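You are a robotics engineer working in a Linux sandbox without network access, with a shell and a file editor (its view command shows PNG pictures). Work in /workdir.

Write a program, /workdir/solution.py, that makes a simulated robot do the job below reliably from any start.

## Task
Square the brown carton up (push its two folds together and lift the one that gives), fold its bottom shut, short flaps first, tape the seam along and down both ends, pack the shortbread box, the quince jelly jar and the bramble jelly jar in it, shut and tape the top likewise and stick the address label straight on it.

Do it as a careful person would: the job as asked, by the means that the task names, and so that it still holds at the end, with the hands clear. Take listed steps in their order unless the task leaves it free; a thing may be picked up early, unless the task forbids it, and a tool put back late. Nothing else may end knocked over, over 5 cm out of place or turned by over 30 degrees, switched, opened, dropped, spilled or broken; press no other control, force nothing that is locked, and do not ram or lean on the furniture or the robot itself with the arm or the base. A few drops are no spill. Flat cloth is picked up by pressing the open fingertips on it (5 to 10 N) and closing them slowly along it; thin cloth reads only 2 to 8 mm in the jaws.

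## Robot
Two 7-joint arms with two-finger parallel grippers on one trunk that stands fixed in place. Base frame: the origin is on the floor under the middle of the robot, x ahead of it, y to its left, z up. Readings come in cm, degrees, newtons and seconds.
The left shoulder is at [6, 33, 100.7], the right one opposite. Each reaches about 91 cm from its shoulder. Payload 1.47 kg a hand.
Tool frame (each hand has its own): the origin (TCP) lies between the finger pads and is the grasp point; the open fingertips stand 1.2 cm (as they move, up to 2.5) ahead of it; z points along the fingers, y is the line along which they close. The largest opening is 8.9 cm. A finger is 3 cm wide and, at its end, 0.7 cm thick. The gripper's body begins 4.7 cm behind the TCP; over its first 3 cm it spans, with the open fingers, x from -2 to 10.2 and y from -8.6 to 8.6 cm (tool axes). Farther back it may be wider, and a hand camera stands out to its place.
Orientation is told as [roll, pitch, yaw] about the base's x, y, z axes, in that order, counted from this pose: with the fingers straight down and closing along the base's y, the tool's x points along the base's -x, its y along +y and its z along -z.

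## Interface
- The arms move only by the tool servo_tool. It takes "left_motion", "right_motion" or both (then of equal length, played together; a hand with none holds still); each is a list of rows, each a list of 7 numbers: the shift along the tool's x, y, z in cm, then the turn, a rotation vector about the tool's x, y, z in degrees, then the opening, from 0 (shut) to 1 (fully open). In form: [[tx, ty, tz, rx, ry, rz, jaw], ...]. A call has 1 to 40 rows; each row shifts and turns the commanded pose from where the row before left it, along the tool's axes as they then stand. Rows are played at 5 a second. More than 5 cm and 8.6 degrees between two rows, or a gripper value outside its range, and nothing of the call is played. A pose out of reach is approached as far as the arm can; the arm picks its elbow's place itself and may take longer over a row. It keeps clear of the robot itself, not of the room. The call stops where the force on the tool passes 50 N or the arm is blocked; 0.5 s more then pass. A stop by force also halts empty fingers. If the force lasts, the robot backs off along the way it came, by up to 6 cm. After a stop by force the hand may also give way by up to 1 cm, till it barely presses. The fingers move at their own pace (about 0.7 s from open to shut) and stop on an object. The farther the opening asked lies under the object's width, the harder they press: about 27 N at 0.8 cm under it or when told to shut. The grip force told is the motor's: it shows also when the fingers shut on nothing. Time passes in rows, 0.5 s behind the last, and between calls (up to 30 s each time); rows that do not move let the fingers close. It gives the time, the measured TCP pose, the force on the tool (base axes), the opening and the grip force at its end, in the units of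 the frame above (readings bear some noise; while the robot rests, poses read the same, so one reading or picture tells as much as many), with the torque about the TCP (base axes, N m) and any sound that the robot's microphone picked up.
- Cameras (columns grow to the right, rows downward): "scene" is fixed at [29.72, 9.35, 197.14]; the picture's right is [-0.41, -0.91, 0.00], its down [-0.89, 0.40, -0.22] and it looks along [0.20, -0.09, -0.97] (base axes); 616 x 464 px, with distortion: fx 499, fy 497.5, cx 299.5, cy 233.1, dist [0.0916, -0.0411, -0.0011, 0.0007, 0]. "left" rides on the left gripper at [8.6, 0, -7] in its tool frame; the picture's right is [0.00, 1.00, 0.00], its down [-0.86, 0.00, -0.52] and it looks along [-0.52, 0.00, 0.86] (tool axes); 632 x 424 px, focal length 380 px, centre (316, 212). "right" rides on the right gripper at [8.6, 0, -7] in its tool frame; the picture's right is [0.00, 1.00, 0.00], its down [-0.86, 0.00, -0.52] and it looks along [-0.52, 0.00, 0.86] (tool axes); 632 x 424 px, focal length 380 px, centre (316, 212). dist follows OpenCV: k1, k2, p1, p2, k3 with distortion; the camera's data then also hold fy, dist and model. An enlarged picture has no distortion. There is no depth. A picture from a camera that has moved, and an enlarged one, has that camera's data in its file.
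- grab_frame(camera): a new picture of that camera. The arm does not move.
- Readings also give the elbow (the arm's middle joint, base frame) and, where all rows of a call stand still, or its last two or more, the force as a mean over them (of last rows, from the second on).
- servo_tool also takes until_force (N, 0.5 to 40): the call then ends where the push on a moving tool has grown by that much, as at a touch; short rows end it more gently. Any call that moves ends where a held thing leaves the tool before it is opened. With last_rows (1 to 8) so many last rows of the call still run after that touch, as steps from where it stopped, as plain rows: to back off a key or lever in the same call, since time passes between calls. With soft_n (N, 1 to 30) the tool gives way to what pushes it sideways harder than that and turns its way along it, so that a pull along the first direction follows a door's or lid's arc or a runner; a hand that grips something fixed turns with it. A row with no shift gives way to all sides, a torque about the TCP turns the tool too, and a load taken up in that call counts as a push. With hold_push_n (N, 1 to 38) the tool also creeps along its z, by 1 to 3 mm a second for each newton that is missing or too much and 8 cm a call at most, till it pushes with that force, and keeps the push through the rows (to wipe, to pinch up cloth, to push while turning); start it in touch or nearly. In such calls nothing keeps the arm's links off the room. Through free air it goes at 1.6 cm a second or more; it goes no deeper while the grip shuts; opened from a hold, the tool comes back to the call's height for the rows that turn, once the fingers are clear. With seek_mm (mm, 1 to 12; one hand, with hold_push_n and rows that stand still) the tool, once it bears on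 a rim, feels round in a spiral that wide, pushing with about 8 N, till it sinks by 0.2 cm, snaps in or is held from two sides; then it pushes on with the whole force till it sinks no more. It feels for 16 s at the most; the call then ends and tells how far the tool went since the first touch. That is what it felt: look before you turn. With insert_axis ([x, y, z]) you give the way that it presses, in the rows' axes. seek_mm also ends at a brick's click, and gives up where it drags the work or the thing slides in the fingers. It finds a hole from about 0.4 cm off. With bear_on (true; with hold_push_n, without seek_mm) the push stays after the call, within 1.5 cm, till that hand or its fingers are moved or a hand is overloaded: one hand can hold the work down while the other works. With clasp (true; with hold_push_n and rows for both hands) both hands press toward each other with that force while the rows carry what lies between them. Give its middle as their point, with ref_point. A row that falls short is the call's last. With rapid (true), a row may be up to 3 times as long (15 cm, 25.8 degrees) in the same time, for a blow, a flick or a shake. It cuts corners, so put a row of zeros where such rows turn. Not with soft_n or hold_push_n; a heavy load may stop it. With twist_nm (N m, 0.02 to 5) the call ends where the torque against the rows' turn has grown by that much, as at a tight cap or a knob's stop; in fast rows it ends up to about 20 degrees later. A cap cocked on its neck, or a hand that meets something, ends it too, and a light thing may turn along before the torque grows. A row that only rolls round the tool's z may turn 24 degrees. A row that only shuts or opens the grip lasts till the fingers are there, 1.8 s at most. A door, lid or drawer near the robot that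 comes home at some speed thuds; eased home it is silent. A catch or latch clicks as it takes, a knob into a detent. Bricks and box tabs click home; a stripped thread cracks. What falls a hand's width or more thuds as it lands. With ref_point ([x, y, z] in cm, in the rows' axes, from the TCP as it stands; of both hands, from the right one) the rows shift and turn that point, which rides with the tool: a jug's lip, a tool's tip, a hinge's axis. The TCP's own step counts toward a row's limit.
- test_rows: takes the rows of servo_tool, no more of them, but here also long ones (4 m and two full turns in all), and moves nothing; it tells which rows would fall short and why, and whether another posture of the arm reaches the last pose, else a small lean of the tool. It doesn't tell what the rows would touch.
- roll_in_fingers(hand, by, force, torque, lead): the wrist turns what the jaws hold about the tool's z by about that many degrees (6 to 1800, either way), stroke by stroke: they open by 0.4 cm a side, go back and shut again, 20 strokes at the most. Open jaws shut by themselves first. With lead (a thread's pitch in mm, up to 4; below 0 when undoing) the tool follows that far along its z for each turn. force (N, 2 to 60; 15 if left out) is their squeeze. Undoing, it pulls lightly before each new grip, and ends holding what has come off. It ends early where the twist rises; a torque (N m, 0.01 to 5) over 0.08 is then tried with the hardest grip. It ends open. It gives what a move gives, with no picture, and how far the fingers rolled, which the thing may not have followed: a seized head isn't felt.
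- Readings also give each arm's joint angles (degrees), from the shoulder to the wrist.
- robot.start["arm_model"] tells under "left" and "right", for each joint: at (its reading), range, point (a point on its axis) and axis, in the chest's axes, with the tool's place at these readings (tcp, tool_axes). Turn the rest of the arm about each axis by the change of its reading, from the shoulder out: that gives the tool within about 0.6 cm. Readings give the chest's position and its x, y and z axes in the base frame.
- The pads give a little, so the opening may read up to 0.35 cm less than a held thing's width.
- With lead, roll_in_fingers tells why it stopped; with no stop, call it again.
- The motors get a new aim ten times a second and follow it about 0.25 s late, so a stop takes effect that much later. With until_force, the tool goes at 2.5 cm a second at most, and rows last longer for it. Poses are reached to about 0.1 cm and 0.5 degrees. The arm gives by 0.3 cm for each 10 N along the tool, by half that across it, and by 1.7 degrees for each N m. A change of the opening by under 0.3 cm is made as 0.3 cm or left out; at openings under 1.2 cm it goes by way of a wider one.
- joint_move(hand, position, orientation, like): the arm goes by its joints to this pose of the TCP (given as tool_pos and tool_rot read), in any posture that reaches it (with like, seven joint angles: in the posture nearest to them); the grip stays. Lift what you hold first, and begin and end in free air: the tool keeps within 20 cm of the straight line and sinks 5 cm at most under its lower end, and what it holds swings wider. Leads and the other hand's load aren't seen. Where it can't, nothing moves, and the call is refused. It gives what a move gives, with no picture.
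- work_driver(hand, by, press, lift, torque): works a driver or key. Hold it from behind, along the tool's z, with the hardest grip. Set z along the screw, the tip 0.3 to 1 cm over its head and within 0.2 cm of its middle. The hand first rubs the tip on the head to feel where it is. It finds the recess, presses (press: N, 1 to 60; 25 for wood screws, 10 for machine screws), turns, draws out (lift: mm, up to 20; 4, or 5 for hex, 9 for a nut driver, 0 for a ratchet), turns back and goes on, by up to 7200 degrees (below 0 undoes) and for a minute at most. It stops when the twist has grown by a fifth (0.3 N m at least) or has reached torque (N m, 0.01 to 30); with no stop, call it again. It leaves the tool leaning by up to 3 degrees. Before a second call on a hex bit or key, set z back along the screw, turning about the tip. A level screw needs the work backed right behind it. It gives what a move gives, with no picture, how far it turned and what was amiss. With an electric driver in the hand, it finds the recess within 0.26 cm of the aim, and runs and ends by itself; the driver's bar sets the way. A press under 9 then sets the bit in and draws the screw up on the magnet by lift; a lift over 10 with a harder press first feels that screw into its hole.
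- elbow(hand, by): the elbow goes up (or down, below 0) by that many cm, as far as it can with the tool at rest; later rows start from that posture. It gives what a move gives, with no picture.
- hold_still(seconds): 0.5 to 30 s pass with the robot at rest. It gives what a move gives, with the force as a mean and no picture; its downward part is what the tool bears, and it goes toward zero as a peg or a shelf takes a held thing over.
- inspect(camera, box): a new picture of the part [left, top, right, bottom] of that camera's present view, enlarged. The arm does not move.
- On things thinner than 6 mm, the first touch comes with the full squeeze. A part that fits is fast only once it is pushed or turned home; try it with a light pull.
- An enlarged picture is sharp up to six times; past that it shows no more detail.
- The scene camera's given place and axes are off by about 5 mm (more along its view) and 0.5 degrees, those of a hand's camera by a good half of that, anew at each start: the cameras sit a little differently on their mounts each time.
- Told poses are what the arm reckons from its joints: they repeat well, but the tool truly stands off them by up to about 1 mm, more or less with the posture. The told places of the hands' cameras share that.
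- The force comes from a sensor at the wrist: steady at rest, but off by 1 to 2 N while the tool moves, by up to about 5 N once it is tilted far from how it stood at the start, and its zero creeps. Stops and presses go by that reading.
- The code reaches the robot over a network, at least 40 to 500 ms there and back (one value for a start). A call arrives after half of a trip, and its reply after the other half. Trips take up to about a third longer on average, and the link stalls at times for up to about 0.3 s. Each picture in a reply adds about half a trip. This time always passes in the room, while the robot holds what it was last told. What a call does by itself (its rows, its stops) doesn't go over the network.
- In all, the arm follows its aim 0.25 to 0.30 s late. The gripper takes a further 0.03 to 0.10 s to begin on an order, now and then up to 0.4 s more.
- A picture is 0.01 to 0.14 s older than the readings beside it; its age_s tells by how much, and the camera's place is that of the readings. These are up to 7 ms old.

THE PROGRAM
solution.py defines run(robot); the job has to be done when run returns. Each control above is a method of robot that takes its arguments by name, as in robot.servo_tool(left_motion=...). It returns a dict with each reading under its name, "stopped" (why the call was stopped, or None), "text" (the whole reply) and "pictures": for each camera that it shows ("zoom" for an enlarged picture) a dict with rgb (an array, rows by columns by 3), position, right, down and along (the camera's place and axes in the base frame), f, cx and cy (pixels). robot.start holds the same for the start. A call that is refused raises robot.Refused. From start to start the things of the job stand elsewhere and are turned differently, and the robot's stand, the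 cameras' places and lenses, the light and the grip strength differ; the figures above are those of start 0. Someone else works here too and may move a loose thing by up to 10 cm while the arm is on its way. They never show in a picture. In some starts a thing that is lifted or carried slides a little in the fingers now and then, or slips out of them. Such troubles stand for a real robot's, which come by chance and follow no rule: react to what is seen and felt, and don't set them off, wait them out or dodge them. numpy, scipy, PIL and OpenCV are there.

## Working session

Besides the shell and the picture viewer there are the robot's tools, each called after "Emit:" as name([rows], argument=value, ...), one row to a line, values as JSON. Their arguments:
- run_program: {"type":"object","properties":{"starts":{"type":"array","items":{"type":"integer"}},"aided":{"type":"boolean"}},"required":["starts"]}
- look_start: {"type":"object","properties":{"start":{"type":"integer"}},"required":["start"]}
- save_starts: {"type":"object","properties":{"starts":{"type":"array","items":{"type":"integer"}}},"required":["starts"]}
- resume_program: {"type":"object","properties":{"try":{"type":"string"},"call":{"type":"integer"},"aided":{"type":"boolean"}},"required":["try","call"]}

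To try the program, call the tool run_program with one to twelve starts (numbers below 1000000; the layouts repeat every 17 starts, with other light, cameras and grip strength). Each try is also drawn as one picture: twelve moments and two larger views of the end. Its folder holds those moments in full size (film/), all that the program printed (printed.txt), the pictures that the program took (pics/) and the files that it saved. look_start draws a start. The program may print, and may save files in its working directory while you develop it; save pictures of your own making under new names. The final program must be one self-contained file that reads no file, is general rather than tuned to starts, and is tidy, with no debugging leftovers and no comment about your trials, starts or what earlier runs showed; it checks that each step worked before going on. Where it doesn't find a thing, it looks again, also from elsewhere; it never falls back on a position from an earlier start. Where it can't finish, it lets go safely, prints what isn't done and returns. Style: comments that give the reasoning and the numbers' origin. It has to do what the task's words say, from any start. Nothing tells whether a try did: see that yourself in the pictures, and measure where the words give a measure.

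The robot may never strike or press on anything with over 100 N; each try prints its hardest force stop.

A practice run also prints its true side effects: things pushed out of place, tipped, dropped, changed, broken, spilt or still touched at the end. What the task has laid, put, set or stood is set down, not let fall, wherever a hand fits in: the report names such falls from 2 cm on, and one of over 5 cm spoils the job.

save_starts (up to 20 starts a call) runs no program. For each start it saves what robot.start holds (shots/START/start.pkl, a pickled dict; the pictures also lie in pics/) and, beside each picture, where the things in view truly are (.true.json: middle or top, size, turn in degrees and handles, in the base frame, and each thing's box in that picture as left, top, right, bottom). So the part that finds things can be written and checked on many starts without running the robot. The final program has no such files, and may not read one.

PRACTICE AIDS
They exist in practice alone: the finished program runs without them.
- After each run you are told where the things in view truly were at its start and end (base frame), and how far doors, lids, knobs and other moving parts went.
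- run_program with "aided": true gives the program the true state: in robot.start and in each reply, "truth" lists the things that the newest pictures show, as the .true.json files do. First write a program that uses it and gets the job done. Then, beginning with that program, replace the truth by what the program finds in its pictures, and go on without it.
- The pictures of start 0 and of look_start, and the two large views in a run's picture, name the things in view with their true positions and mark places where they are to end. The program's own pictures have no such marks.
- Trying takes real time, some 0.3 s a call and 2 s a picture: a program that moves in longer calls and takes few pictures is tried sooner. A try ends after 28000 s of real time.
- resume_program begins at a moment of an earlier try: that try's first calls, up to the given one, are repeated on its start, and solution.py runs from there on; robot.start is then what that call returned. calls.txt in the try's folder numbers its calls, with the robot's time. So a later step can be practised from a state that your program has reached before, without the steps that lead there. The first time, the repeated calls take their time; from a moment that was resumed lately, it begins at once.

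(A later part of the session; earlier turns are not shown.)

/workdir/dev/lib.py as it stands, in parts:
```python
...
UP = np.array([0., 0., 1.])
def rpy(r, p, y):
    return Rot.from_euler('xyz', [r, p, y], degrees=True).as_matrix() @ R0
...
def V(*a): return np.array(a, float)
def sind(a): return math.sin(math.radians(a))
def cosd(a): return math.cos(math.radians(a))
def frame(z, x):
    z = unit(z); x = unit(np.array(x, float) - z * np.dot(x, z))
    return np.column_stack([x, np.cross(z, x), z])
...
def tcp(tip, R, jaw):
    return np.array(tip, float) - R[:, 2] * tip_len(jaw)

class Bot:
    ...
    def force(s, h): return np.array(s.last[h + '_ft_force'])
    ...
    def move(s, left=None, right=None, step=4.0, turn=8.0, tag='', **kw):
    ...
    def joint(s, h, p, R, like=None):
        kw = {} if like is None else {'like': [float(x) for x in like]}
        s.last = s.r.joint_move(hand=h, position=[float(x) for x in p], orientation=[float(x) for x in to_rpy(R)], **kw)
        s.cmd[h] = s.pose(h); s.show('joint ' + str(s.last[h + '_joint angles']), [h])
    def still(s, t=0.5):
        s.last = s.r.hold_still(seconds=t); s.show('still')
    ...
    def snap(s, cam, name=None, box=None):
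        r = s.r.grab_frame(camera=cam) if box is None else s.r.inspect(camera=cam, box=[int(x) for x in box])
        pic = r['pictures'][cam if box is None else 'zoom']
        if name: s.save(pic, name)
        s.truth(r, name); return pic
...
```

View /workdir/tmp/m.png

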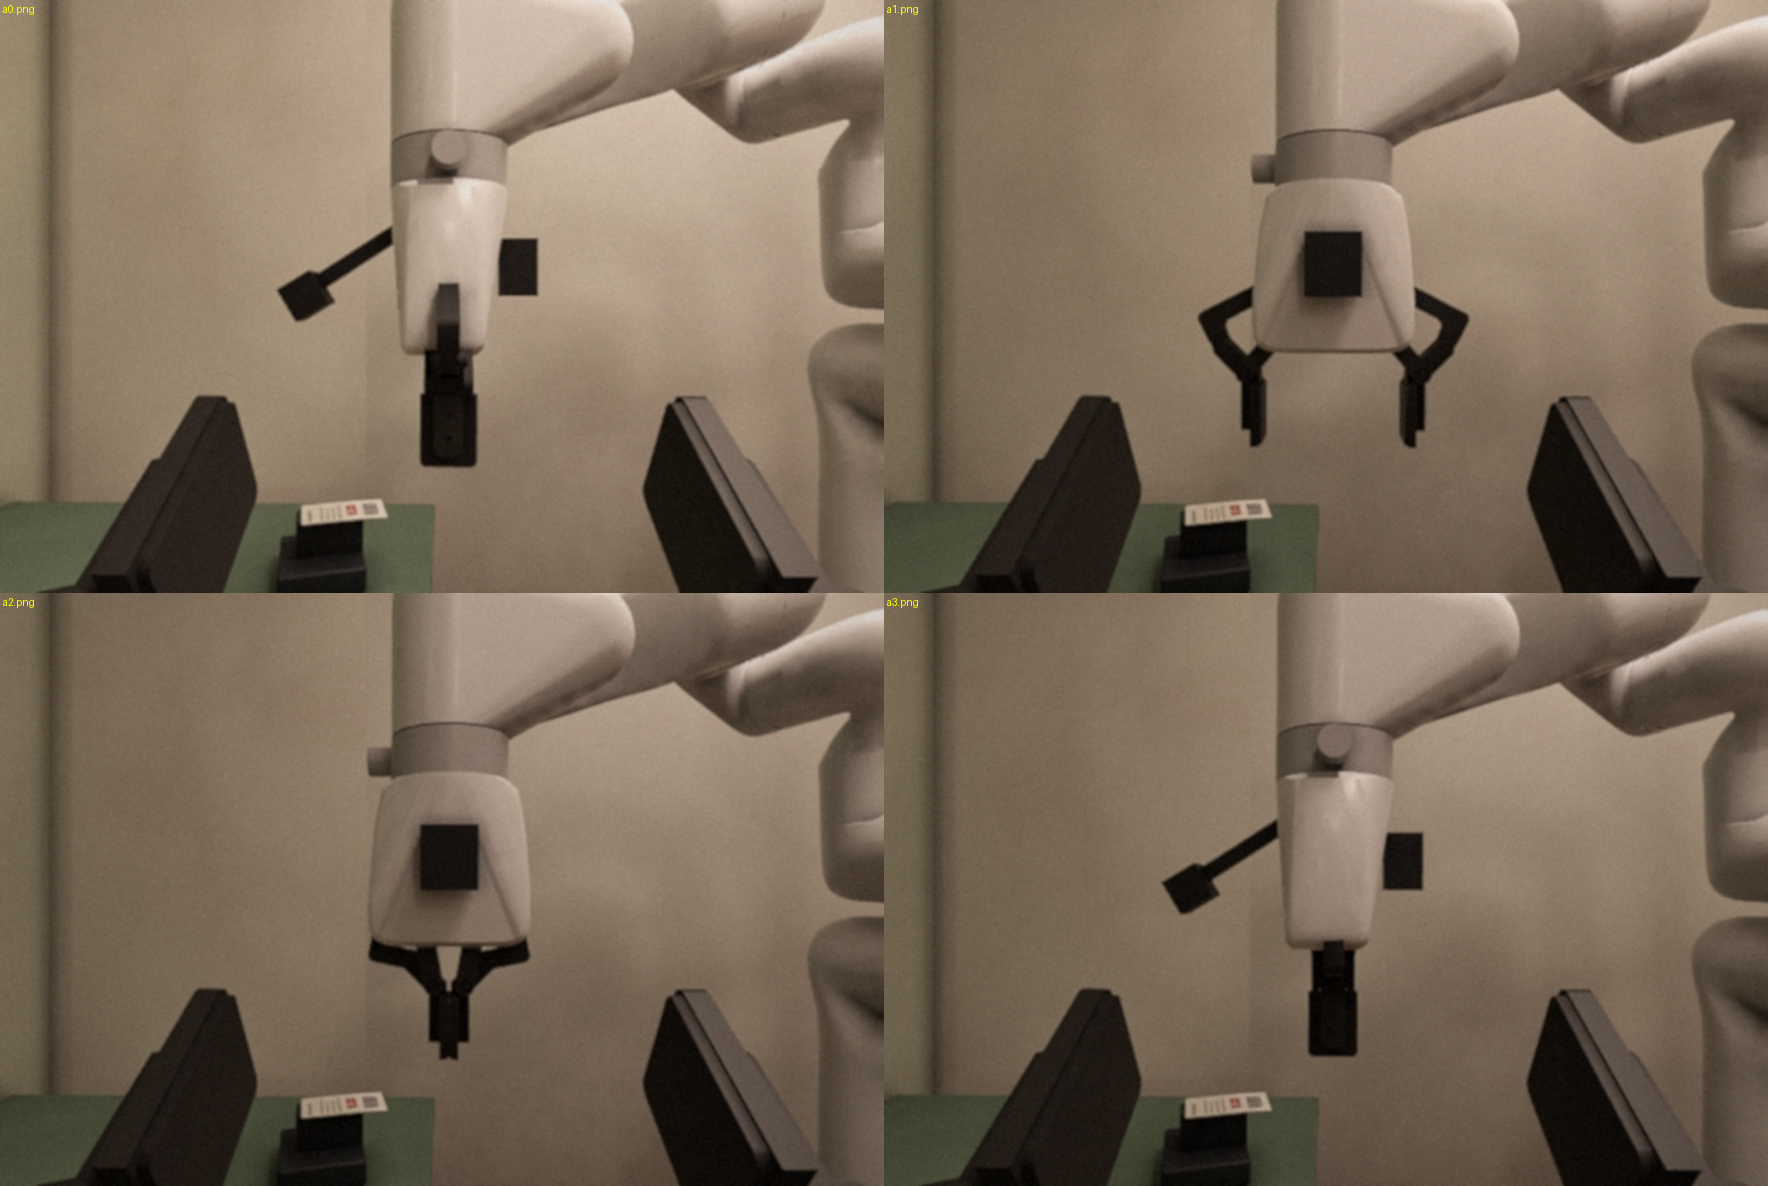

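```bash
cd /workdir/dev
cat > e5.py <<'EOF'
def run(robot):
    b = Bot(robot)
    b.joint('right', V(45, -25, 100), rpy(0, 0, 180), [0, 0, 0, 105, 0, 75, 0])
    b.joint('left', V(45, 30, 100), rpy(0, 0, 180), [0, 0, 0, 105, 0, 75, 0])
    c = V(69.4, 10.8, 74.0); yaw = -92.5
    e = V(cosd(yaw), sind(yaw), 0); f = np.cross(UP, e)
    RL = frame(-UP, -e); RR = frame(-UP, e); j = 0.5
    L = lambda a, z: (tcp(c + e * a + UP * z, RL, j), RL, j)
    Rr = lambda a, z: (tcp(c + e * a + UP * z, RR, j), RR, j)
    b.move(left=[L(-12.7, 12), L(-12.7, 2), L(-12.7, .15)], right=[Rr(24.8, 12), Rr(24.8, 2), Rr(24.8, .15)])
    b.snap('scene', 's0')
    b.move(left=[L(-12.1, .15)], right=[Rr(24.2, .15)], step=.2)
    for k in range(4):
        b.move(left=[L(-12.1, .15)]*3, right=[Rr(24.0 - .15 * k, .15)]*3)
        b.snap('scene')
    for th in (6, 10, 15, 20, 30, 40, 50, 60):
        a = 23.55 - 12 * (1 - cosd(th)); z = .15 + 12 * (sind(th) - sind(2))
        b.move(left=[L(-12.1, .15)]*2, right=[Rr(a, z)]*2, step=.5)
        b.snap('scene', f's{th}')
EOF
cat lib.py e5.py > ../solution.py
```

```text
(no output)
```

Emit:
run_program(starts=[0], aided=true)

```text
start 0: the program ran to its end; ended at 34 s after 29 calls; force stops 0; side effects: parcel right is still touched; parcel left is still touched; gift bramble is still touched; picture: runs/006_start0/film.png
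truly, at the start (base frame, cm): brown carton middle [69.4, 10.8, 74.2], turned -93.0 degrees; shortbread box middle [64.6, 41.2, 76.2], turned -163.0 degrees; brown carton inside top [65.5, 11.0, 80.3], turned -93.0 degrees; quince jelly jar middle [55.6, 31.9, 77.0], turned -65.0 degrees; bramble jelly jar middle [71.6, 27.9, 77.0], turned -4.0 degrees; address label middle [62.9, -43.2, 81.5], turned -75.0 degrees; brown carton back bottom flap middle [61.3, -0.9, 75.0], turned to 0.0 degrees (shut 90.0, open 0.0); brown carton back wall middle [68.9, -1.2, 75.0], turned to 178.0 degrees (shut 90.0, open 0.0); brown carton front bottom flap middle [61.8, 11.1, 74.2], turned to 0.0 degrees (shut 90.0, open 0.0); brown carton left bottom flap middle [62.4, 15.6, 74.8], turned to 0.0 degrees (shut 90.0, open 0.0); red tape gun middle [71.9, -23.8, 76.9], turned 5.0 degrees; brown carton back top flap middle [76.5, -1.5, 75.0], turned to 0.0 degrees (shut 90.0, open 0.0)
truly, at the end (base frame, cm): brown carton middle [69.9, 13.7, 77.4], turned -92.0 degrees; shortbread box middle [64.6, 41.2, 76.2], turned -163.0 degrees; brown carton inside top [66.0, 15.7, 83.2], turned -92.0 degrees; quince jelly jar middle [55.6, 31.9, 77.0], turned -65.0 degrees; bramble jelly jar middle [71.2, 29.0, 77.0], turned 1.0 degrees; address label middle [62.9, -43.2, 81.5], turned -75.0 degrees; brown carton left wall middle [70.0, 18.2, 76.5], turned to 2.0 degrees (shut 90.0, open 0.0); brown carton right wall middle [69.4, -2.0, 82.6], turned to 2.0 degrees (shut 90.0, open 0.0); brown carton left bottom flap middle [62.8, 18.4, 76.5], turned to 0.0 degrees (shut 90.0, open 0.0); brown carton left top flap middle [77.3, 17.9, 76.6], turned to 0.0 degrees (shut 90.0, open 0.0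); brown carton right top flap middle [76.6, -2.2, 82.6], turned to -0.0 degrees (shut 90.0, open 0.0); brown carton right bottom flap middle [62.1, -1.7, 82.6], turned to -0.0 degrees (shut 90.0, open 0.0); brown carton back wall middle [69.5, 2.5, 81.8], turned to 178.0 degrees (shut 90.0, open 0.0); brown carton front bottom flap middle [62.3, 13.9, 77.4], turned to 0.0 degrees (shut 90.0, open 0.0); brown carton front top flap middle [77.5, 13.4, 77.4], turned to -0.0 degrees (shut 90.0, open 0.0); brown carton back top flap middle [77.1, 2.3, 81.8], turned to 0.0 degrees (shut 90.0, open 0.0)
truly, parts that move: brown carton back bottom flap turns from 90 (shut) to 0 (open) degrees: 0 at the start, 0 to 0 on the way, 0 at the end; brown carton back wall turns from 90 (shut) to 0 (open) degrees: 178 at the start, 178 to 178 on the way, 178 at the end; brown carton front bottom flap turns from 90 (shut) to 0 (open) degrees: 0 at the start, 0 to 0 on the way, 0 at the end; brown carton left bottom flap turns from 90 (shut) to 0 (open) degrees: 0 at the start, 0 to 0 on the way, 0 at the end; brown carton back top flap turns from 90 (shut) to 0 (open) degrees: 0 at the start, 0 to 0 on the way, 0 at the end; brown carton left wall turns from 90 (shut) to 0 (open) degrees: 2 at the start, 2 to 2 on the way, 2 at the end; brown carton left top flap turns from 90 (shut) to 0 (open) degrees: 0 at the start, 0 to 0 on the way, 0 at the end; brown carton front top flap turns from 90 (shut) to 0 (open) degrees: 0 at the start, 0 to 0 on the way, -0 at the end
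]) {'bbf': 0.0, 'btf': 0.0, 'bw': 178.0, 'fbf': 0.0, 'ftf': 0.0, 'lbf': 0.0, 'ltf': 0.0, 'lw': 2.0}
[21.0]  L [69.96, 23.14, 76.48] [0.0, 0.0, -92.2] F[0.4, 2.6, -0.3] T[0.03, 0.06, -0.06] w4.44 R [68.47, -12.79, 78.18] [-0.2, 0.0, 87.2] F[0.1, -2.3, -0.6] T[-0.1, -0.01, 0.03] w4.44
   TRUTH s10 ([69.5, 11.1, 74.6], -93.0, 2, [21.0, 9.1, 0.4]) {'bbf': 0.0, 'btf': 0.0, 'bw': 178.0, 'fbf': 0.0, 'ftf': 0.0, 'lbf': 0.0, 'ltf': 0.0, 'lw': 2.0}
[22.8]  L [69.98, 23.23, 76.48] [0.0, 0.0, -92.2] F[0.1, 3.2, 0.0] T[0.08, 0.01, -0.08] w4.44 R [68.53, -12.62, 79.26] [-0.2, 0.1, 87.2] F[0.0, -3.4, -0.3] T[-0.09, 0.0, 0.04] w4.44
   TRUTH s15 ([69.5, 11.2, 74.9], -93.0, 4, [21.0, 9.1, 0.4]) {'bbf': 0.0, 'btf': 0.0, 'bw': 178.0, 'fbf': 0.0, 'ftf': 0.0, 'lbf': 0.0, 'ltf': 0.0, 'lw': 2.0}
[24.6]  L [69.98, 23.3, 76.49] [0.0, 0.1, -92.2] F[0.2, 4.3, 0.2] T[0.04, 0.04, -0.11] w4.44 R [68.5, -12.43, 80.2] [-0.2, 0.1, 87.2] F[-0.1, -4.2, 0.0] T[-0.15, -0.01, 0.05] w4.44
   TRUTH s20 ([69.5, 11.3, 75.2], -93.0, 6, [21.0, 9.1, 0.4]) {'bbf': 0.0, 'btf': 0.0, 'bw': 178.0, 'fbf': 0.0, 'ftf': 0.0, 'lbf': 0.0, 'ltf': 0.0, 'lw': 2.0}
[26.8]  L [70.02, 23.62, 76.49] [0.0, 0.3, -92.1] F[0.2, 7.0, -0.1] T[0.18, 0.0, -0.17] w4.44 R [68.66, -11.86, 82.1] [-0.2, 0.4, 87.2] F[0.0, -7.8, 0.6] T[-0.2, 0.03, 0.13] w4.48
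   TRUTH s30 ([69.6, 11.7, 75.8], -93.0, 9, [21.0, 9.1, 0.4]) {'bbf': 0.0, 'btf': 0.0, 'bw': 178.0, 'fbf': 0.0, 'ftf': -0.0, 'lbf': 0.0, 'ltf': 0.0, 'lw': 2.0}
[29.0]  L [70.05, 24.03, 76.49] [0.0, 0.6, -92.1] F[0.4, 11.0, 0.4] T[0.23, 0.01, -0.28] w4.44 R [68.82, -11.06, 83.87] [-0.2, 0.8, 87.1] F[-0.3, -12.9, 2.2] T[-0.29, 0.05, 0.27] w4.48
   TRUTH s40 ([69.6, 12.2, 76.4], -92.0, 12, [21.0, 9.1, 0.4]) {'bbf': 0.0, 'btf': 0.0, 'bw': 178.0, 'fbf': 0.0, 'ftf': -0.0, 'lbf': 0.0, 'ltf': 0.0, 'lw': 2.0}
[31.2]  L [70.11, 24.56, 76.48] [0.0, 1.1, -91.9] F[1.5, 15.5, 0.0] T[0.38, 0.03, -0.3] w4.44 R [69.06, -10.09, 85.59] [-0.2, 1.3, 87.2] F[-1.1, -18.6, 4.6] T[-0.39, 0.1, 0.44] w4.48
   TRUTH s50 ([69.8, 12.9, 76.9], -92.0, 15, [21.0, 9.1, 0.4]) {'bbf': 0.0, 'btf': 0.0, 'bw': 178.0, 'fbf': 0.0, 'ftf': -0.0, 'lbf': 0.0, 'ltf': 0.0, 'lw': 2.0}
[33.4]  L [70.16, 25.22, 76.49] [0.0, 1.6, -91.6] F[1.9, 21.9, -0.2] T[0.46, 0.03, -0.36] w4.44 R [69.28, -8.98, 86.93] [-0.2, 2.0, 87.2] F[-1.2, -25.7, 7.8] T[-0.52, 0.29, 0.63] w4.52
   TRUTH s60 ([69.9, 13.7, 77.4], -92.0, 18, [21.0, 9.1, 0.4]) {'bbf': 0.0, 'btf': 0.0, 'bw': 178.0, 'fbf': 0.0, 'ftf': -0.0, 'lbf': 0.0, 'ltf': 0.0, 'lw': 2.0}
```

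```bash
cd /workdir/runs/006_start0; head -16 printed.txt | cut -c1-250; cat calls.txt | head -12
```

```text
[4.0] joint [5.3, -14.9, 5.6, 126.8, 1.7, 68.1, 9.9] R [44.97, -25.0, 100.04] [-0.1, -0.1, -179.8] F[0.1, 0.5, 0.1] T[-0.07, 0.01, 0.0] w8.88
[7.3] joint [7.4, -16.2, -2.5, 128.2, -0.9, 68.1, 5.0] L [44.98, 29.92, 100.03] [-0.1, 0.0, 179.7] F[0.4, 0.2, 0.3] T[-0.03, 0.07, 0.0] w8.88
[11.1]  L [69.98, 23.69, 76.47] [-0.1, -0.1, -92.1] F[0.2, 0.0, 0.3] T[0.01, 0.03, 0.01] w4.44 R [68.41, -14.12, 76.55] [-0.1, -0.1, 87.2] F[0.4, 0.4, 0.1] T[-0.06, 0.05, 0.0] w4.48
   TRUTH s0 ([69.4, 10.8, 74.2], -93.0, 0, [21.0, 9.1, 0.4]) {'bbf': 0.0, 'btf': 0.0, 'bw': 178.0, 'fbf': 0.0, 'ftf': 0.0, 'lbf': 0.0, 'ltf': 0.0, 'lw': 2.0}
[12.7]  L [69.99, 23.08, 76.51] [0.0, -0.1, -92.1] F[0.3, 0.1, -0.1] T[-0.01, 0.05, 0.0] w4.44 R [68.42, -13.5, 76.58] [-0.1, -0.1, 87.2] F[0.3, 0.0, 0.0] T[0.0, 0.03, 0.0] w4.48
[13.9]  L [69.99, 23.08, 76.5] [0.0, -0.1, -92.1] F[0.3, 0.1, -0.4] T[-0.02, 0.05, 0.01] w4.44 R [68.44, -13.29, 76.59] [-0.1, -0.2, 87.2] F[0.0, 0.1, 0.0] T[-0.01, 0.0, 0.0] w4.48
   TRUTH None ([69.4, 10.8, 74.2], -93.0, 0, [21.0, 9.1, 0.4]) {'bbf': 0.0, 'btf': 0.0, 'bw': 178.0, 'fbf': 0.0, 'ftf': 0.0, 'lbf': 0.0, 'ltf': 0.0, 'lw': 2.0}
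[15.3]  L [69.99, 23.08, 76.5] [0.0, -0.1, -92.1] F[0.4, 0.1, -0.2] T[-0.02, 0.07, 0.01] w4.44 R [68.48, -13.17, 76.57] [-0.2, -0.2, 87.2] F[0.1, 0.1, -0.2] T[-0.02, 0.01, 0.0] w4.48
   TRUTH None ([69.4, 10.8, 74.2], -93.0, 0, [21.0, 9.1, 0.4]) {'bbf': 0.0, 'btf': 0.0, 'bw': 178.0, 'fbf': 0.0, 'ftf': 0.0, 'lbf': 0.0, 'ltf': 0.0, 'lw': 2.0}
[16.7]  L [69.99, 23.08, 76.5] [0.0, -0.1, -92.1] F[0.1, 0.3, -0.2] T[-0.05, 0.02, 0.01] w4.44 R [68.42, -12.98, 76.52] [-0.1, -0.2, 87.2] F[0.0, -0.4, -0.1] T[0.03, 0.0, 0.01] w4.48
   TRUTH None ([69.5, 11.0, 74.2], -93.0, 0, [21.0, 9.1, 0.4]) {'bbf': 0.0, 'btf': 0.0, 'bw': 178.0, 'fbf': 0.0, 'ftf': 0.0, 'lbf': 0.0, 'ltf': 0.0, 'lw': 2.0}
[18.1]  L [69.99, 23.1, 76.51] [0.0, -0.1, -92.1] F[0.4, 0.5, 0.0] T[-0.02, 0.05, -0.01] w4.4 R [68.46, -12.89, 76.54] [-0.1, -0.1, 87.2] F[0.0, -1.1, 0.6] T[0.05, -0.02, 0.01] w4.48
   TRUTH None ([69.5, 11.1, 74.2], -93.0, 0, [21.0, 9.1, 0.4]) {'bbf': 0.0, 'btf': 0.0, 'bw': 178.0, 'fbf': 0.0, 'ftf': 0.0, 'lbf': 0.0, 'ltf': 0.0, 'lw': 2.0}
[19.5]  L [69.99, 23.13, 76.5] [0.0, -0.1, -92.2] F[0.0, 1.6, 0.1] T[0.0, 0.04, -0.04] w4.44 R [68.45, -12.85, 77.31] [-0.1, -0.1, 87.2] F[0.2, -1.2, -0.3] T[-0.08, 0.02, 0.01] w4.48
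   TRUTH s6 ([69.5, 11.1, 74.3], -93.0, 1, [21.0, 9.1, 0.4]) {'bbf': 0.0, 'btf': 0.0, 'bw': 178.0, 'fbf': 0.0, 'ftf': 0.0, 'lbf': 0.0, 'ltf': 0.0, 'lw': 2.0}
[21.0]  L [69.96, 23.14, 76.48] [0.0, 0.0, -92.2] F[0.4, 2.6, -0.3] T[0.03, 0.06, -0.06] w4.44 R [68.47, -12.79, 78.18] [-0.2, 0.0, 87.2] F[0.1, -2.3, -0.6] T[-0.1, -0.01, 0.03] w4.44
1 4.0 s joint_move
2 7.3 s joint_move
3 11.1 s servo_tool
4 11.2 s grab_frame
5 12.7 s servo_tool
6 13.9 s servo_tool
7 14.0 s grab_frame
8 15.3 s servo_tool
9 15.4 s grab_frame
10 16.7 s servo_tool
11 16.8 s grab_frame
12 18.1 s servo_tool
```

```bash
cd /workdir/dev && cat > e6.py <<'EOF'
def run(robot):
    b = Bot(robot)
    c = V(69.4, 10.8, 74.0); yaw = -92.5
    e = V(cosd(yaw), sind(yaw), 0); f = np.cross(UP, e)
    RL = frame(-UP, -e); RR = frame(-UP, e); j = 0.5
    L = lambda a, z: (tcp(c + e * a + UP * z, RL, j), RL, j)
    Rr = lambda a, z: (tcp(c + e * a + UP * z, RR, j), RR, j)
    for k in range(7):
        b.move(left=[L(-12.1 + .4 * k, .15)]*3, right=[Rr(23.6 - .4 * k, .15)]*3)
        b.snap('scene', f'p{k}')
        if b.T['back wall']['now'] < 175: break
    for z in (.4, .7, 1., 1.5, 2., 3.):
        b.move(left=[L(-12.1 + .4 * k, .15)]*3, right=[Rr(23.6 - .4 * k, z)]*3)
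        b.snap('scene', f'z{z}')
EOF
cat lib.py e6.py > ../solution.py
```

```text
(no output)
```

Emit:
resume_program(try="006_start0", call=5, aided=true)

```text
start 0: the program ran to its end; ended at 33 s after 26 calls; force stops 0; side effects: parcel right is still touched; parcel left is still touched; picture: runs/007_start0/film.png
truly, at the start (base frame, cm): brown carton middle [69.4, 10.8, 74.2], turned -93.0 degrees; shortbread box middle [64.6, 41.2, 76.2], turned -163.0 degrees; brown carton inside top [65.5, 11.0, 80.3], turned -93.0 degrees; quince jelly jar middle [55.6, 31.9, 77.0], turned -65.0 degrees; bramble jelly jar middle [71.6, 27.9, 77.0], turned -4.0 degrees; address label middle [62.9, -43.2, 81.5], turned -75.0 degrees; brown carton back bottom flap middle [61.3, -0.9, 75.0], turned to 0.0 degrees (shut 90.0, open 0.0); brown carton back wall middle [68.9, -1.2, 75.0], turned to 178.0 degrees (shut 90.0, open 0.0); brown carton front bottom flap middle [61.8, 11.1, 74.2], turned to 0.0 degrees (shut 90.0, open 0.0); brown carton left bottom flap middle [62.4, 15.6, 74.8], turned to 0.0 degrees (shut 90.0, open 0.0); red tape gun middle [71.9, -23.8, 76.9], turned 5.0 degrees; brown carton back top flap middle [76.5, -1.5, 75.0], turned to 0.0 degrees (shut 90.0, open 0.0)
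truly, at the end (base frame, cm): brown carton middle [69.7, 11.0, 74.2], turned -92.0 degrees; shortbread box middle [64.6, 41.2, 76.2], turned -163.0 degrees; brown carton inside top [65.8, 11.2, 80.3], turned -92.0 degrees; quince jelly jar middle [55.6, 31.9, 77.0], turned -65.0 degrees; bramble jelly jar middle [71.6, 27.9, 77.0], turned -4.0 degrees; address label middle [62.9, -43.2, 81.5], turned -75.0 degrees; brown carton left wall middle [69.9, 15.8, 76.1], turned to 15.3 degrees (shut 90.0, open 0.0); brown carton right wall middle [69.1, -5.3, 75.8], turned to 15.3 degrees (shut 90.0, open 0.0); brown carton left bottom flap middle [62.7, 16.1, 76.1], turned to 0.0 degrees (shut 90.0, open 0.0); brown carton left top flap middle [77.1, 15.5, 76.1], turned to 0.0 degrees (shut 90.0, open 0.0); brown carton right top flap middle [76.3, -5.6, 75.8], turned to -0.0 degrees (shut 90.0, open 0.0); brown carton right bottom flap middle [61.9, -5.0, 75.8], turned to -0.0 degrees (shut 90.0, open 0.0); brown carton back wall middle [69.3, -0.5, 77.7], turned to 164.7 degrees (shut 90.0, open 0.0); red tape gun middle [71.9, -23.8, 76.9], turned 5.0 degrees; brown carton back top flap middle [76.9, -0.8, 77.7], turned to 0.0 degrees (shut 90.0, open 0.0); brown carton back bottom flap middle [61.6, -0.2, 77.7], turned to 0.0 degrees (shut 90.0, open 0.0)
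truly, parts that move: brown carton back bottom flap turns from 90 (shut) to 0 (open) degrees: 0 at the start, 0 to 0 on the way, 0 at the end; brown carton back wall turns from 90 (shut) to 0 (open) degrees: 178 at the start, 164.7 to 178 on the way, 164.7 at the end; brown carton front bottom flap turns from 90 (shut) to 0 (open) degrees: 0 at the start, 0 to 0 on the way, 0 at the end; brown carton left bottom flap turns from 90 (shut) to 0 (open) degrees: 0 at the start, 0 to 0 on the way, 0 at the end; brown carton back top flap turns from 90 (shut) to 0 (open) degrees: 0 at the start, 0 to 0 on the way, 0 at the end; brown carton left wall turns from 90 (shut) to 0 (open) degrees: 2 at the start, 2 to 15.3 on the way, 15.3 at the end; brown carton left top flap turns from 90 (shut) to 0 (open) degrees: 0 at the start, 0 to 0 on the way, 0 at the end; brown carton front top flap turns from 90 (shut) to 0 (open) degrees: 0 at the start, 0 to 0 on the way, 0 at the end
': 0.0, 'bw': 178.0, 'fbf': 0.0, 'ftf': 0.0, 'lbf': 0.0, 'ltf': 0.0, 'lw': 2.0}
[23.6]  L [70.07, 23.0, 76.56] [0.0, 1.9, -92.0] F[0.9, 25.2, 2.1] T[0.48, 0.04, -0.37] w4.44 R [68.84, -12.76, 76.47] [0.1, 2.2, 87.5] F[-2.6, -26.5, 4.5] T[-0.41, 0.05, 0.54] w4.48
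   TRUTH p6 ([69.7, 11.1, 74.2], -92.0, 0, [21.0, 9.1, 0.4]) {'bbf': 0.0, 'btf': 0.0, 'bw': 178.0, 'fbf': 0.0, 'ftf': 0.0, 'lbf': 0.0, 'ltf': 0.0, 'lw': 2.0}
[25.2]  L [70.08, 23.02, 76.46] [0.0, 1.9, -92.0] F[1.7, 25.1, 0.7] T[0.5, 0.01, -0.37] w4.44 R [68.83, -12.77, 76.52] [0.2, 2.2, 87.5] F[-1.0, -25.5, 2.3] T[-0.37, 0.01, 0.5] w4.48
   TRUTH z0.4 ([69.7, 11.1, 74.2], -92.0, 0, [21.0, 9.1, 0.4]) {'bbf': 0.0, 'btf': 0.0, 'bw': 178.0, 'fbf': 0.0, 'ftf': 0.0, 'lbf': 0.0, 'ltf': 0.0, 'lw': 2.0}
[26.8]  L [70.07, 23.03, 76.46] [-0.1, 1.9, -92.1] F[1.6, 24.9, 0.8] T[0.54, 0.02, -0.42] w4.44 R [68.78, -12.73, 76.67] [0.2, 2.3, 87.4] F[-1.1, -25.0, -0.2] T[-0.43, -0.05, 0.46] w4.48
   TRUTH z0.7 ([69.7, 11.1, 74.2], -92.0, 0, [21.0, 9.1, 0.4]) {'bbf': 0.0, 'btf': 0.0, 'bw': 177.9, 'fbf': 0.0, 'ftf': 0.0, 'lbf': 0.0, 'ltf': 0.0, 'lw': 2.1}
[28.4]  L [70.07, 23.03, 76.46] [-0.1, 1.9, -92.1] F[1.5, 25.1, 0.8] T[0.53, 0.03, -0.43] w4.44 R [68.76, -12.68, 76.96] [0.2, 2.4, 87.4] F[-1.4, -25.9, 0.3] T[-0.46, -0.05, 0.47] w4.48
   TRUTH z1.0 ([69.7, 11.1, 74.2], -92.0, 0, [21.0, 9.1, 0.4]) {'bbf': 0.0, 'btf': 0.0, 'bw': 175.9, 'fbf': 0.0, 'ftf': 0.0, 'lbf': 0.0, 'ltf': 0.0, 'lw': 4.1}
[30.0]  L [70.06, 23.03, 76.46] [0.0, 1.9, -92.1] F[1.2, 25.1, 1.0] T[0.52, 0.01, -0.4] w4.44 R [68.79, -12.68, 77.6] [0.2, 2.3, 87.4] F[-0.7, -25.1, 0.9] T[-0.49, 0.06, 0.46] w4.48
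   TRUTH z1.5 ([69.7, 11.1, 74.2], -92.0, 0, [21.0, 9.1, 0.4]) {'bbf': 0.0, 'btf': 0.0, 'bw': 172.8, 'fbf': 0.0, 'ftf': 0.0, 'lbf': 0.0, 'ltf': 0.0, 'lw': 7.2}
[31.6]  L [70.06, 23.04, 76.45] [-0.1, 1.9, -92.1] F[1.3, 25.1, 0.8] T[0.52, 0.03, -0.39] w4.44 R [68.8, -12.59, 78.13] [0.1, 2.3, 87.4] F[-1.1, -24.5, 1.7] T[-0.47, 0.04, 0.41] w4.48
   TRUTH z2.0 ([69.7, 11.1, 74.2], -92.0, 0, [21.0, 9.1, 0.4]) {'bbf': 0.0, 'btf': 0.0, 'bw': 170.3, 'fbf': 0.0, 'ftf': 0.0, 'lbf': 0.0, 'ltf': 0.0, 'lw': 9.8}
[33.2]  L [70.05, 22.98, 76.45] [-0.1, 1.8, -91.9] F[1.4, 24.6, 0.9] T[0.45, 0.08, -0.32] w4.44 R [68.87, -12.47, 79.29] [0.1, 2.1, 87.4] F[-1.7, -23.2, 2.8] T[-0.45, 0.05, 0.4] w4.48
   TRUTH z3.0 ([69.7, 11.0, 74.2], -92.0, 0, [21.0, 9.1, 0.4]) {'bbf': 0.0, 'btf': 0.0, 'bw': 164.7, 'fbf': 0.0, 'ftf': 0.0, 'lbf': 0.0, 'ltf': 0.0, 'lw': 15.3, 'rbf': -0.0}
```

```bash
cd /workdir/dev && cat > e7.py <<'EOF'
def run(robot):
    b = Bot(robot)
    c = V(69.7, 11.0, 74.0); yaw = -92.
    e = V(cosd(yaw), sind(yaw), 0); f = np.cross(UP, e); j = 0.5
    def hand(side, a, z, tilt):
        # a, z: place of the inner tip corner
        o = e * side; R = frame(-UP * cosd(tilt) - o * sind(tilt), o)
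        return (tcp(c + e * a + UP * z + R[:, 0] * 1.5, R, j), R, j)
    def state(th, pre, s, tl, tr):
        return (hand(-1, -10.5 + s + pre, .2 + 3 * sind(tl), tl),
                hand(1, 10.5 + s + 12 * cosd(th) - pre, 12 * sind(th) + .1 - min(2, max(0, th - 30) * .05), tr))
    def do(*sts):
        P = [state(*x) for x in sts]; b.move(left=[p[0] for p in P], right=[p[1] for p in P], step=1)
    do((20, 1.5, 0, 0, 0), (25, 1, 0, 0, 0), (30, .7, 0, 0, 0)); b.snap('scene', 't30')
    do((40, .6, 1, 0, 0), (50, .6, 2, 0, 0)); b.snap('scene', 't50')
    do((60, .5, 4, 10, 5), (70, .5, 6, 20, 10)); b.snap('scene', 't70')
    do((80, .5, 6, 25, 10), (90, .5, 6, 25, 10)); b.snap('scene', 't90')
    do((80, .5, 6, 25, 10), (70, .5, 6, 25, 10), (60, 0, 6, 25, 10), (50, -1, 6, 25, 10)); b.snap('scene', 'r90')
    b.still(5); b.snap('scene')
    do((70, .5, 6, 25, 10), (90, .5, 6, 25, 10), (100, .5, 6, 35, 10), (110, .5, 6, 42, 10)); b.snap('scene', 't110')
    do((90, .5, 6, 42, 10), (70, .5, 6, 25, 10), (60, 0, 6, 25, 10), (50, -1, 6, 25, 10)); b.snap('scene', 'r110')
    b.still(10); b.snap('scene')
EOF
cat lib.py e7.py > ../solution.py
```

```text
(no output)
```

Emit:
resume_program(try="007_start0", call=25, aided=true)

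```text
start 0: the program ran to its end; ended at 66 s after 18 calls; force stops 1, the hardest at 50 N; side effects: gift bramble is still touched; picture: runs/008_start0/film.png
truly, at the start (base frame, cm): brown carton middle [69.4, 10.8, 74.2], turned -93.0 degrees; shortbread box middle [64.6, 41.2, 76.2], turned -163.0 degrees; brown carton inside top [65.5, 11.0, 80.3], turned -93.0 degrees; quince jelly jar middle [55.6, 31.9, 77.0], turned -65.0 degrees; bramble jelly jar middle [71.6, 27.9, 77.0], turned -4.0 degrees; address label middle [62.9, -43.2, 81.5], turned -75.0 degrees; brown carton back bottom flap middle [61.3, -0.9, 75.0], turned to 0.0 degrees (shut 90.0, open 0.0); brown carton back wall middle [68.9, -1.2, 75.0], turned to 178.0 degrees (shut 90.0, open 0.0); brown carton front bottom flap middle [61.8, 11.1, 74.2], turned to 0.0 degrees (shut 90.0, open 0.0); brown carton left bottom flap middle [62.4, 15.6, 74.8], turned to 0.0 degrees (shut 90.0, open 0.0); red tape gun middle [71.9, -23.8, 76.9], turned 5.0 degrees; brown carton back top flap middle [76.5, -1.5, 75.0], turned to 0.0 degrees (shut 90.0, open 0.0)
truly, at the end (base frame, cm): brown carton middle [69.8, 3.1, 74.2], turned -91.0 degrees; shortbread box middle [64.6, 41.2, 76.2], turned -163.0 degrees; quince jelly jar middle [55.6, 31.9, 77.0], turned -65.0 degrees; bramble jelly jar middle [71.9, 28.6, 77.2], turned -4.0 degrees; address label middle [62.9, -43.2, 81.5], turned -75.0 degrees; brown carton left wall middle [70.1, 12.3, 80.2], turned to 75.6 degrees (shut 90.0, open 0.0); brown carton right wall middle [69.5, -9.1, 80.1], turned to 75.6 degrees (shut 90.0, open 0.0); brown carton left bottom flap middle [62.8, 12.5, 80.2], turned to 0.0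 degrees (shut 90.0, open 0.0); brown carton left top flap middle [77.3, 12.1, 80.2], turned to 0.0 degrees (shut 90.0, open 0.0); brown carton right bottom flap middle [62.3, -8.9, 80.1], turned to -0.0 degrees (shut 90.0, open 0.0); brown carton right top flap middle [76.8, -9.3, 80.1], turned to -0.0 degrees (shut 90.0, open 0.0); red tape gun middle [71.9, -23.8, 76.9], turned 5.0 degrees; brown carton back wall middle [69.8, 0.1, 86.2], turned to 104.4 degrees (shut 90.0, open 0.0); brown carton front bottom flap middle [62.2, 3.3, 74.2], turned to 1.3 degrees (shut 90.0, open 0.0); brown carton back bottom flap middle [62.1, 0.3, 86.2], turned to 0.0 degrees (shut 90.0, open 0.0); brown carton back top flap middle [77.4, -0.1, 86.2], turned to 0.0 degrees (shut 90.0, open 0.0)
truly, parts that move: brown carton back bottom flap turns from 90 (shut) to 0 (open) degrees: 0 at the start, 0 to 0 on the way, 0 at the end; brown carton back wall turns from 90 (shut) to 0 (open) degrees: 178 at the start, 49.6 to 178 on the way, 104.4 at the end; brown carton front bottom flap turns from 90 (shut) to 0 (open) degrees: 0 at the start, 0 to 1.4 on the way, 1.3 at the end; brown carton left bottom flap turns from 90 (shut) to 0 (open) degrees: 0 at the start, 0 to 0 on the way, 0 at the end; brown carton back top flap turns from 90 (shut) to 0 (open) degrees: 0 at the start, 0 to 0 on the way, 0 at the end; brown carton left wall turns from 90 (shut) to 0 (open) degrees: 2 at the start, 2 to 130.4 on the way, 75.6 at the end; brown carton left top flap turns from 90 (shut) to 0 (open) degrees: 0 at the start, 0 to 0 on the way, 0 at the end; brown carton front top flap turns from 90 (shut) to 0 (open) degrees: 0 at the start, 0 to 1.1 on the way, 1.1 at the end
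0.8, 'fbf': 1.1, 'ftf': 1.1, 'lbf': 0.0, 'ltf': 0.0, 'lw': 79.2, 'rbf': -0.0, 'rtf': -0.0}
[36.9]  L [70.12, 17.46, 77.91] [1.0, -23.1, -91.8] F[-5.0, 7.1, 14.2] T[1.18, 0.06, 0.4] w4.44 R [69.08, -7.74, 85.61] [0.1, -9.1, 87.5] F[0.2, -10.1, -0.5] T[-0.22, -0.04, 0.03] w4.48 stops so far: 1, the hardest at 50 N
   TRUTH t90 ([69.6, 4.6, 75.5], -92.0, 6, [21.0, 9.1, 0.4]) {'bbf': 0.0, 'btf': 0.0, 'bw': 82.3, 'fbf': 1.1, 'ftf': 1.1, 'lbf': 0.0, 'ltf': 0.0, 'lw': 97.7, 'rbf': -0.0, 'rtf': -0.0}
[40.2]  L [70.04, 18.1, 77.91] [1.0, -22.8, -92.1] F[-4.2, -2.1, 13.2] T[1.57, 0.02, 0.49] w4.44 R [68.64, -16.11, 83.92] [0.2, -9.9, 87.8] F[-0.1, -0.2, 0.0] T[-0.01, -0.03, 0.0] w4.48 stops so far: 1, the hardest at 50 N
   TRUTH r90 ([69.4, 4.2, 74.2], -92.0, 0, [21.0, 9.1, 0.4]) {'bbf': 0.0, 'btf': 0.0, 'bw': 131.4, 'fbf': 1.0, 'ftf': 1.1, 'lbf': 0.0, 'ltf': 0.0, 'lw': 48.6, 'rbf': -0.0}
[46.2] still L [70.04, 18.12, 77.91] [1.0, -22.8, -92.1] F[-4.3, -2.1, 13.0] T[1.55, 0.02, 0.51] w4.44 R [68.61, -16.1, 83.95] [0.2, -9.9, 87.8] F[0.0, 0.0, 0.0] T[-0.02, 0.0, 0.0] w4.48 stops so far: 1, the hardest at 50 N
   TRUTH None ([69.4, 4.2, 74.2], -92.0, 0, [21.0, 9.1, 0.4]) {'bbf': 0.0, 'btf': 0.0, 'bw': 131.5, 'fbf': 1.0, 'ftf': 1.1, 'lbf': 0.0, 'ltf': 0.0, 'lw': 48.5, 'rbf': -0.0}
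[50.4]  L [70.69, 17.75, 80.35] [2.5, -35.5, -90.9] F[-16.5, 5.4, 44.6] T[4.37, 0.54, 1.33] w4.44 R [69.24, -3.92, 84.95] [0.0, -8.8, 87.3] F[1.7, -12.7, 0.0] T[-0.28, 0.0, 0.01] w4.48 stops so far: 1, the hardest at 50 N
   TRUTH t110 ([70.0, 3.7, 76.1], -92.0, 10, [21.0, 9.1, 0.4]) {'bbf': 0.0, 'btf': 0.0, 'bw': 49.6, 'fbf': 1.4, 'lbf': 0.0, 'ltf': 0.0, 'lw': 130.4, 'rbf': -0.0, 'rtf': -0.0, 'rw': 130.4}
[54.6]  L [70.17, 17.98, 77.92] [1.2, -23.4, -92.9] F[-0.3, -2.6, 11.9] T[1.45, -0.03, 0.01] w4.44 R [68.58, -16.07, 84.02] [0.2, -9.9, 87.9] F[0.1, 0.5, -0.2] T[-0.07, 0.01, 0.0] w4.48 stops so far: 1, the hardest at 50 N
   TRUTH r110 ([69.8, 3.1, 74.2], -91.0, 0, [21.0, 9.1, 0.4]) {'bbf': 0.0, 'bw': 104.4, 'fbf': 1.3, 'ftf': 1.1, 'lbf': 0.0, 'ltf': 0.0, 'lw': 75.6, 'rbf': -0.0, 'rtf': -0.0}
[65.7] still L [70.18, 18.01, 77.91] [1.2, -23.3, -92.8] F[-0.2, -2.8, 12.0] T[1.48, -0.01, 0.03] w4.44 R [68.58, -16.06, 83.99] [0.2, -9.9, 87.8] F[0.0, 0.3, -0.1] T[-0.04, 0.0, -0.01] w4.48 stops so far: 1, the hardest at 50 N
   TRUTH None ([69.8, 3.1, 74.2], -91.0, 0, [21.0, 9.1, 0.4]) {'bbf': 0.0, 'bw': 104.4, 'fbf': 1.3, 'ftf': 1.1, 'lbf': 0.0, 'ltf': 0.0, 'lw': 75.6, 'rbf': -0.0, 'rtf': -0.0}
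```

```bash
cd /workdir/dev
cat > e8.py <<'EOF'
def square(b, c, yaw, goal):
    j = 0.5
    def axes(yaw): return V(cosd(yaw), sind(yaw), 0)
    def hand(c, e, side, a, z, tilt):
        o = e * side; R = frame(-UP * cosd(tilt) - o * sind(tilt), o)
        return (tcp(c + e * a + UP * z + R[:, 0] * 1.5, R, j), R, j)
    e = axes(yaw)
    b.move(left=[hand(c, e, -1, -11.3, z, 0) for z in (12, 2, .15)], right=[hand(c, e, 1, 23.3, z, 0) for z in (12, 2, .15)])
    pre = 0
    for k in range(8):
        pre += .6
        b.move(left=[hand(c, e, -1, -10.5 + pre, .15, 0)] * 2, right=[hand(c, e, 1, 22.5 - pre, .15, 0)] * 2, step=.5)
        F = (b.force('right') - b.force('left')) @ e / 2
        if F > 21: break
    give = pre / F
    Ls, Rs = [], []
    for th, F, k, tl in [(6, 24, 0, 0), (10, 22, 0, 0), (15, 18, 0, 0), (22, 14, 0, 0), (30, 11, 0, 0), (40, 10, .2, 0), (50, 9, .5, 0), (60, 9, .8, 5), (70, 9, 1, 10), (80, 9, 1, 10), (90, 9, 1, 10), (100, 9, 1, 10)]:
        cc = c + (goal - c) * k; e = axes(yaw + (-90 - yaw) * k)
        Ls.append(hand(cc, e, -1, -10.5 + F * give, .2 + 3 * sind(tl), tl))
        Rs.append(hand(cc, e, 1, 10.5 + 12 * cosd(th) - F * give, 12 * sind(th) - min(1.5, max(0, th - 25) * .04), tl))
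    b.move(left=Ls[:5], right=Rs[:5], step=.5); b.snap('scene', 'sq30')
    b.move(left=Ls[5:9], right=Rs[5:9], step=1); b.snap('scene', 'sq70')
    b.move(left=Ls[9:], right=Rs[9:], step=1); b.snap('scene', 'sq100')
    b.move(left=[hand(goal, e, -1, -11, .7, 10), hand(goal, e, -1, -12.5, 1, 10)], right=[hand(goal, e, 1, 14.5, 10.5, 10), hand(goal, e, 1, 22, 9, 5)], step=1.5)
    b.move(left=[hand(goal, e, -1, -13, 20, 0)], right=[hand(goal, e, 1, 23, 20, 0)]); b.snap('scene', 'sqend')

def run(robot):
    b = Bot(robot)
    b.joint('right', V(45, -25, 100), rpy(0, 0, 180), [0, 0, 0, 105, 0, 75, 0])
    b.joint('left', V(45, 30, 100), rpy(0, 0, 180), [0, 0, 0, 105, 0, 75, 0])
    square(b, V(69.4, 10.8, 74.0), -92.5, V(65, 5, 74))
EOF
cat lib.py e8.py > ../solution.py
```

```text
(no output)
```

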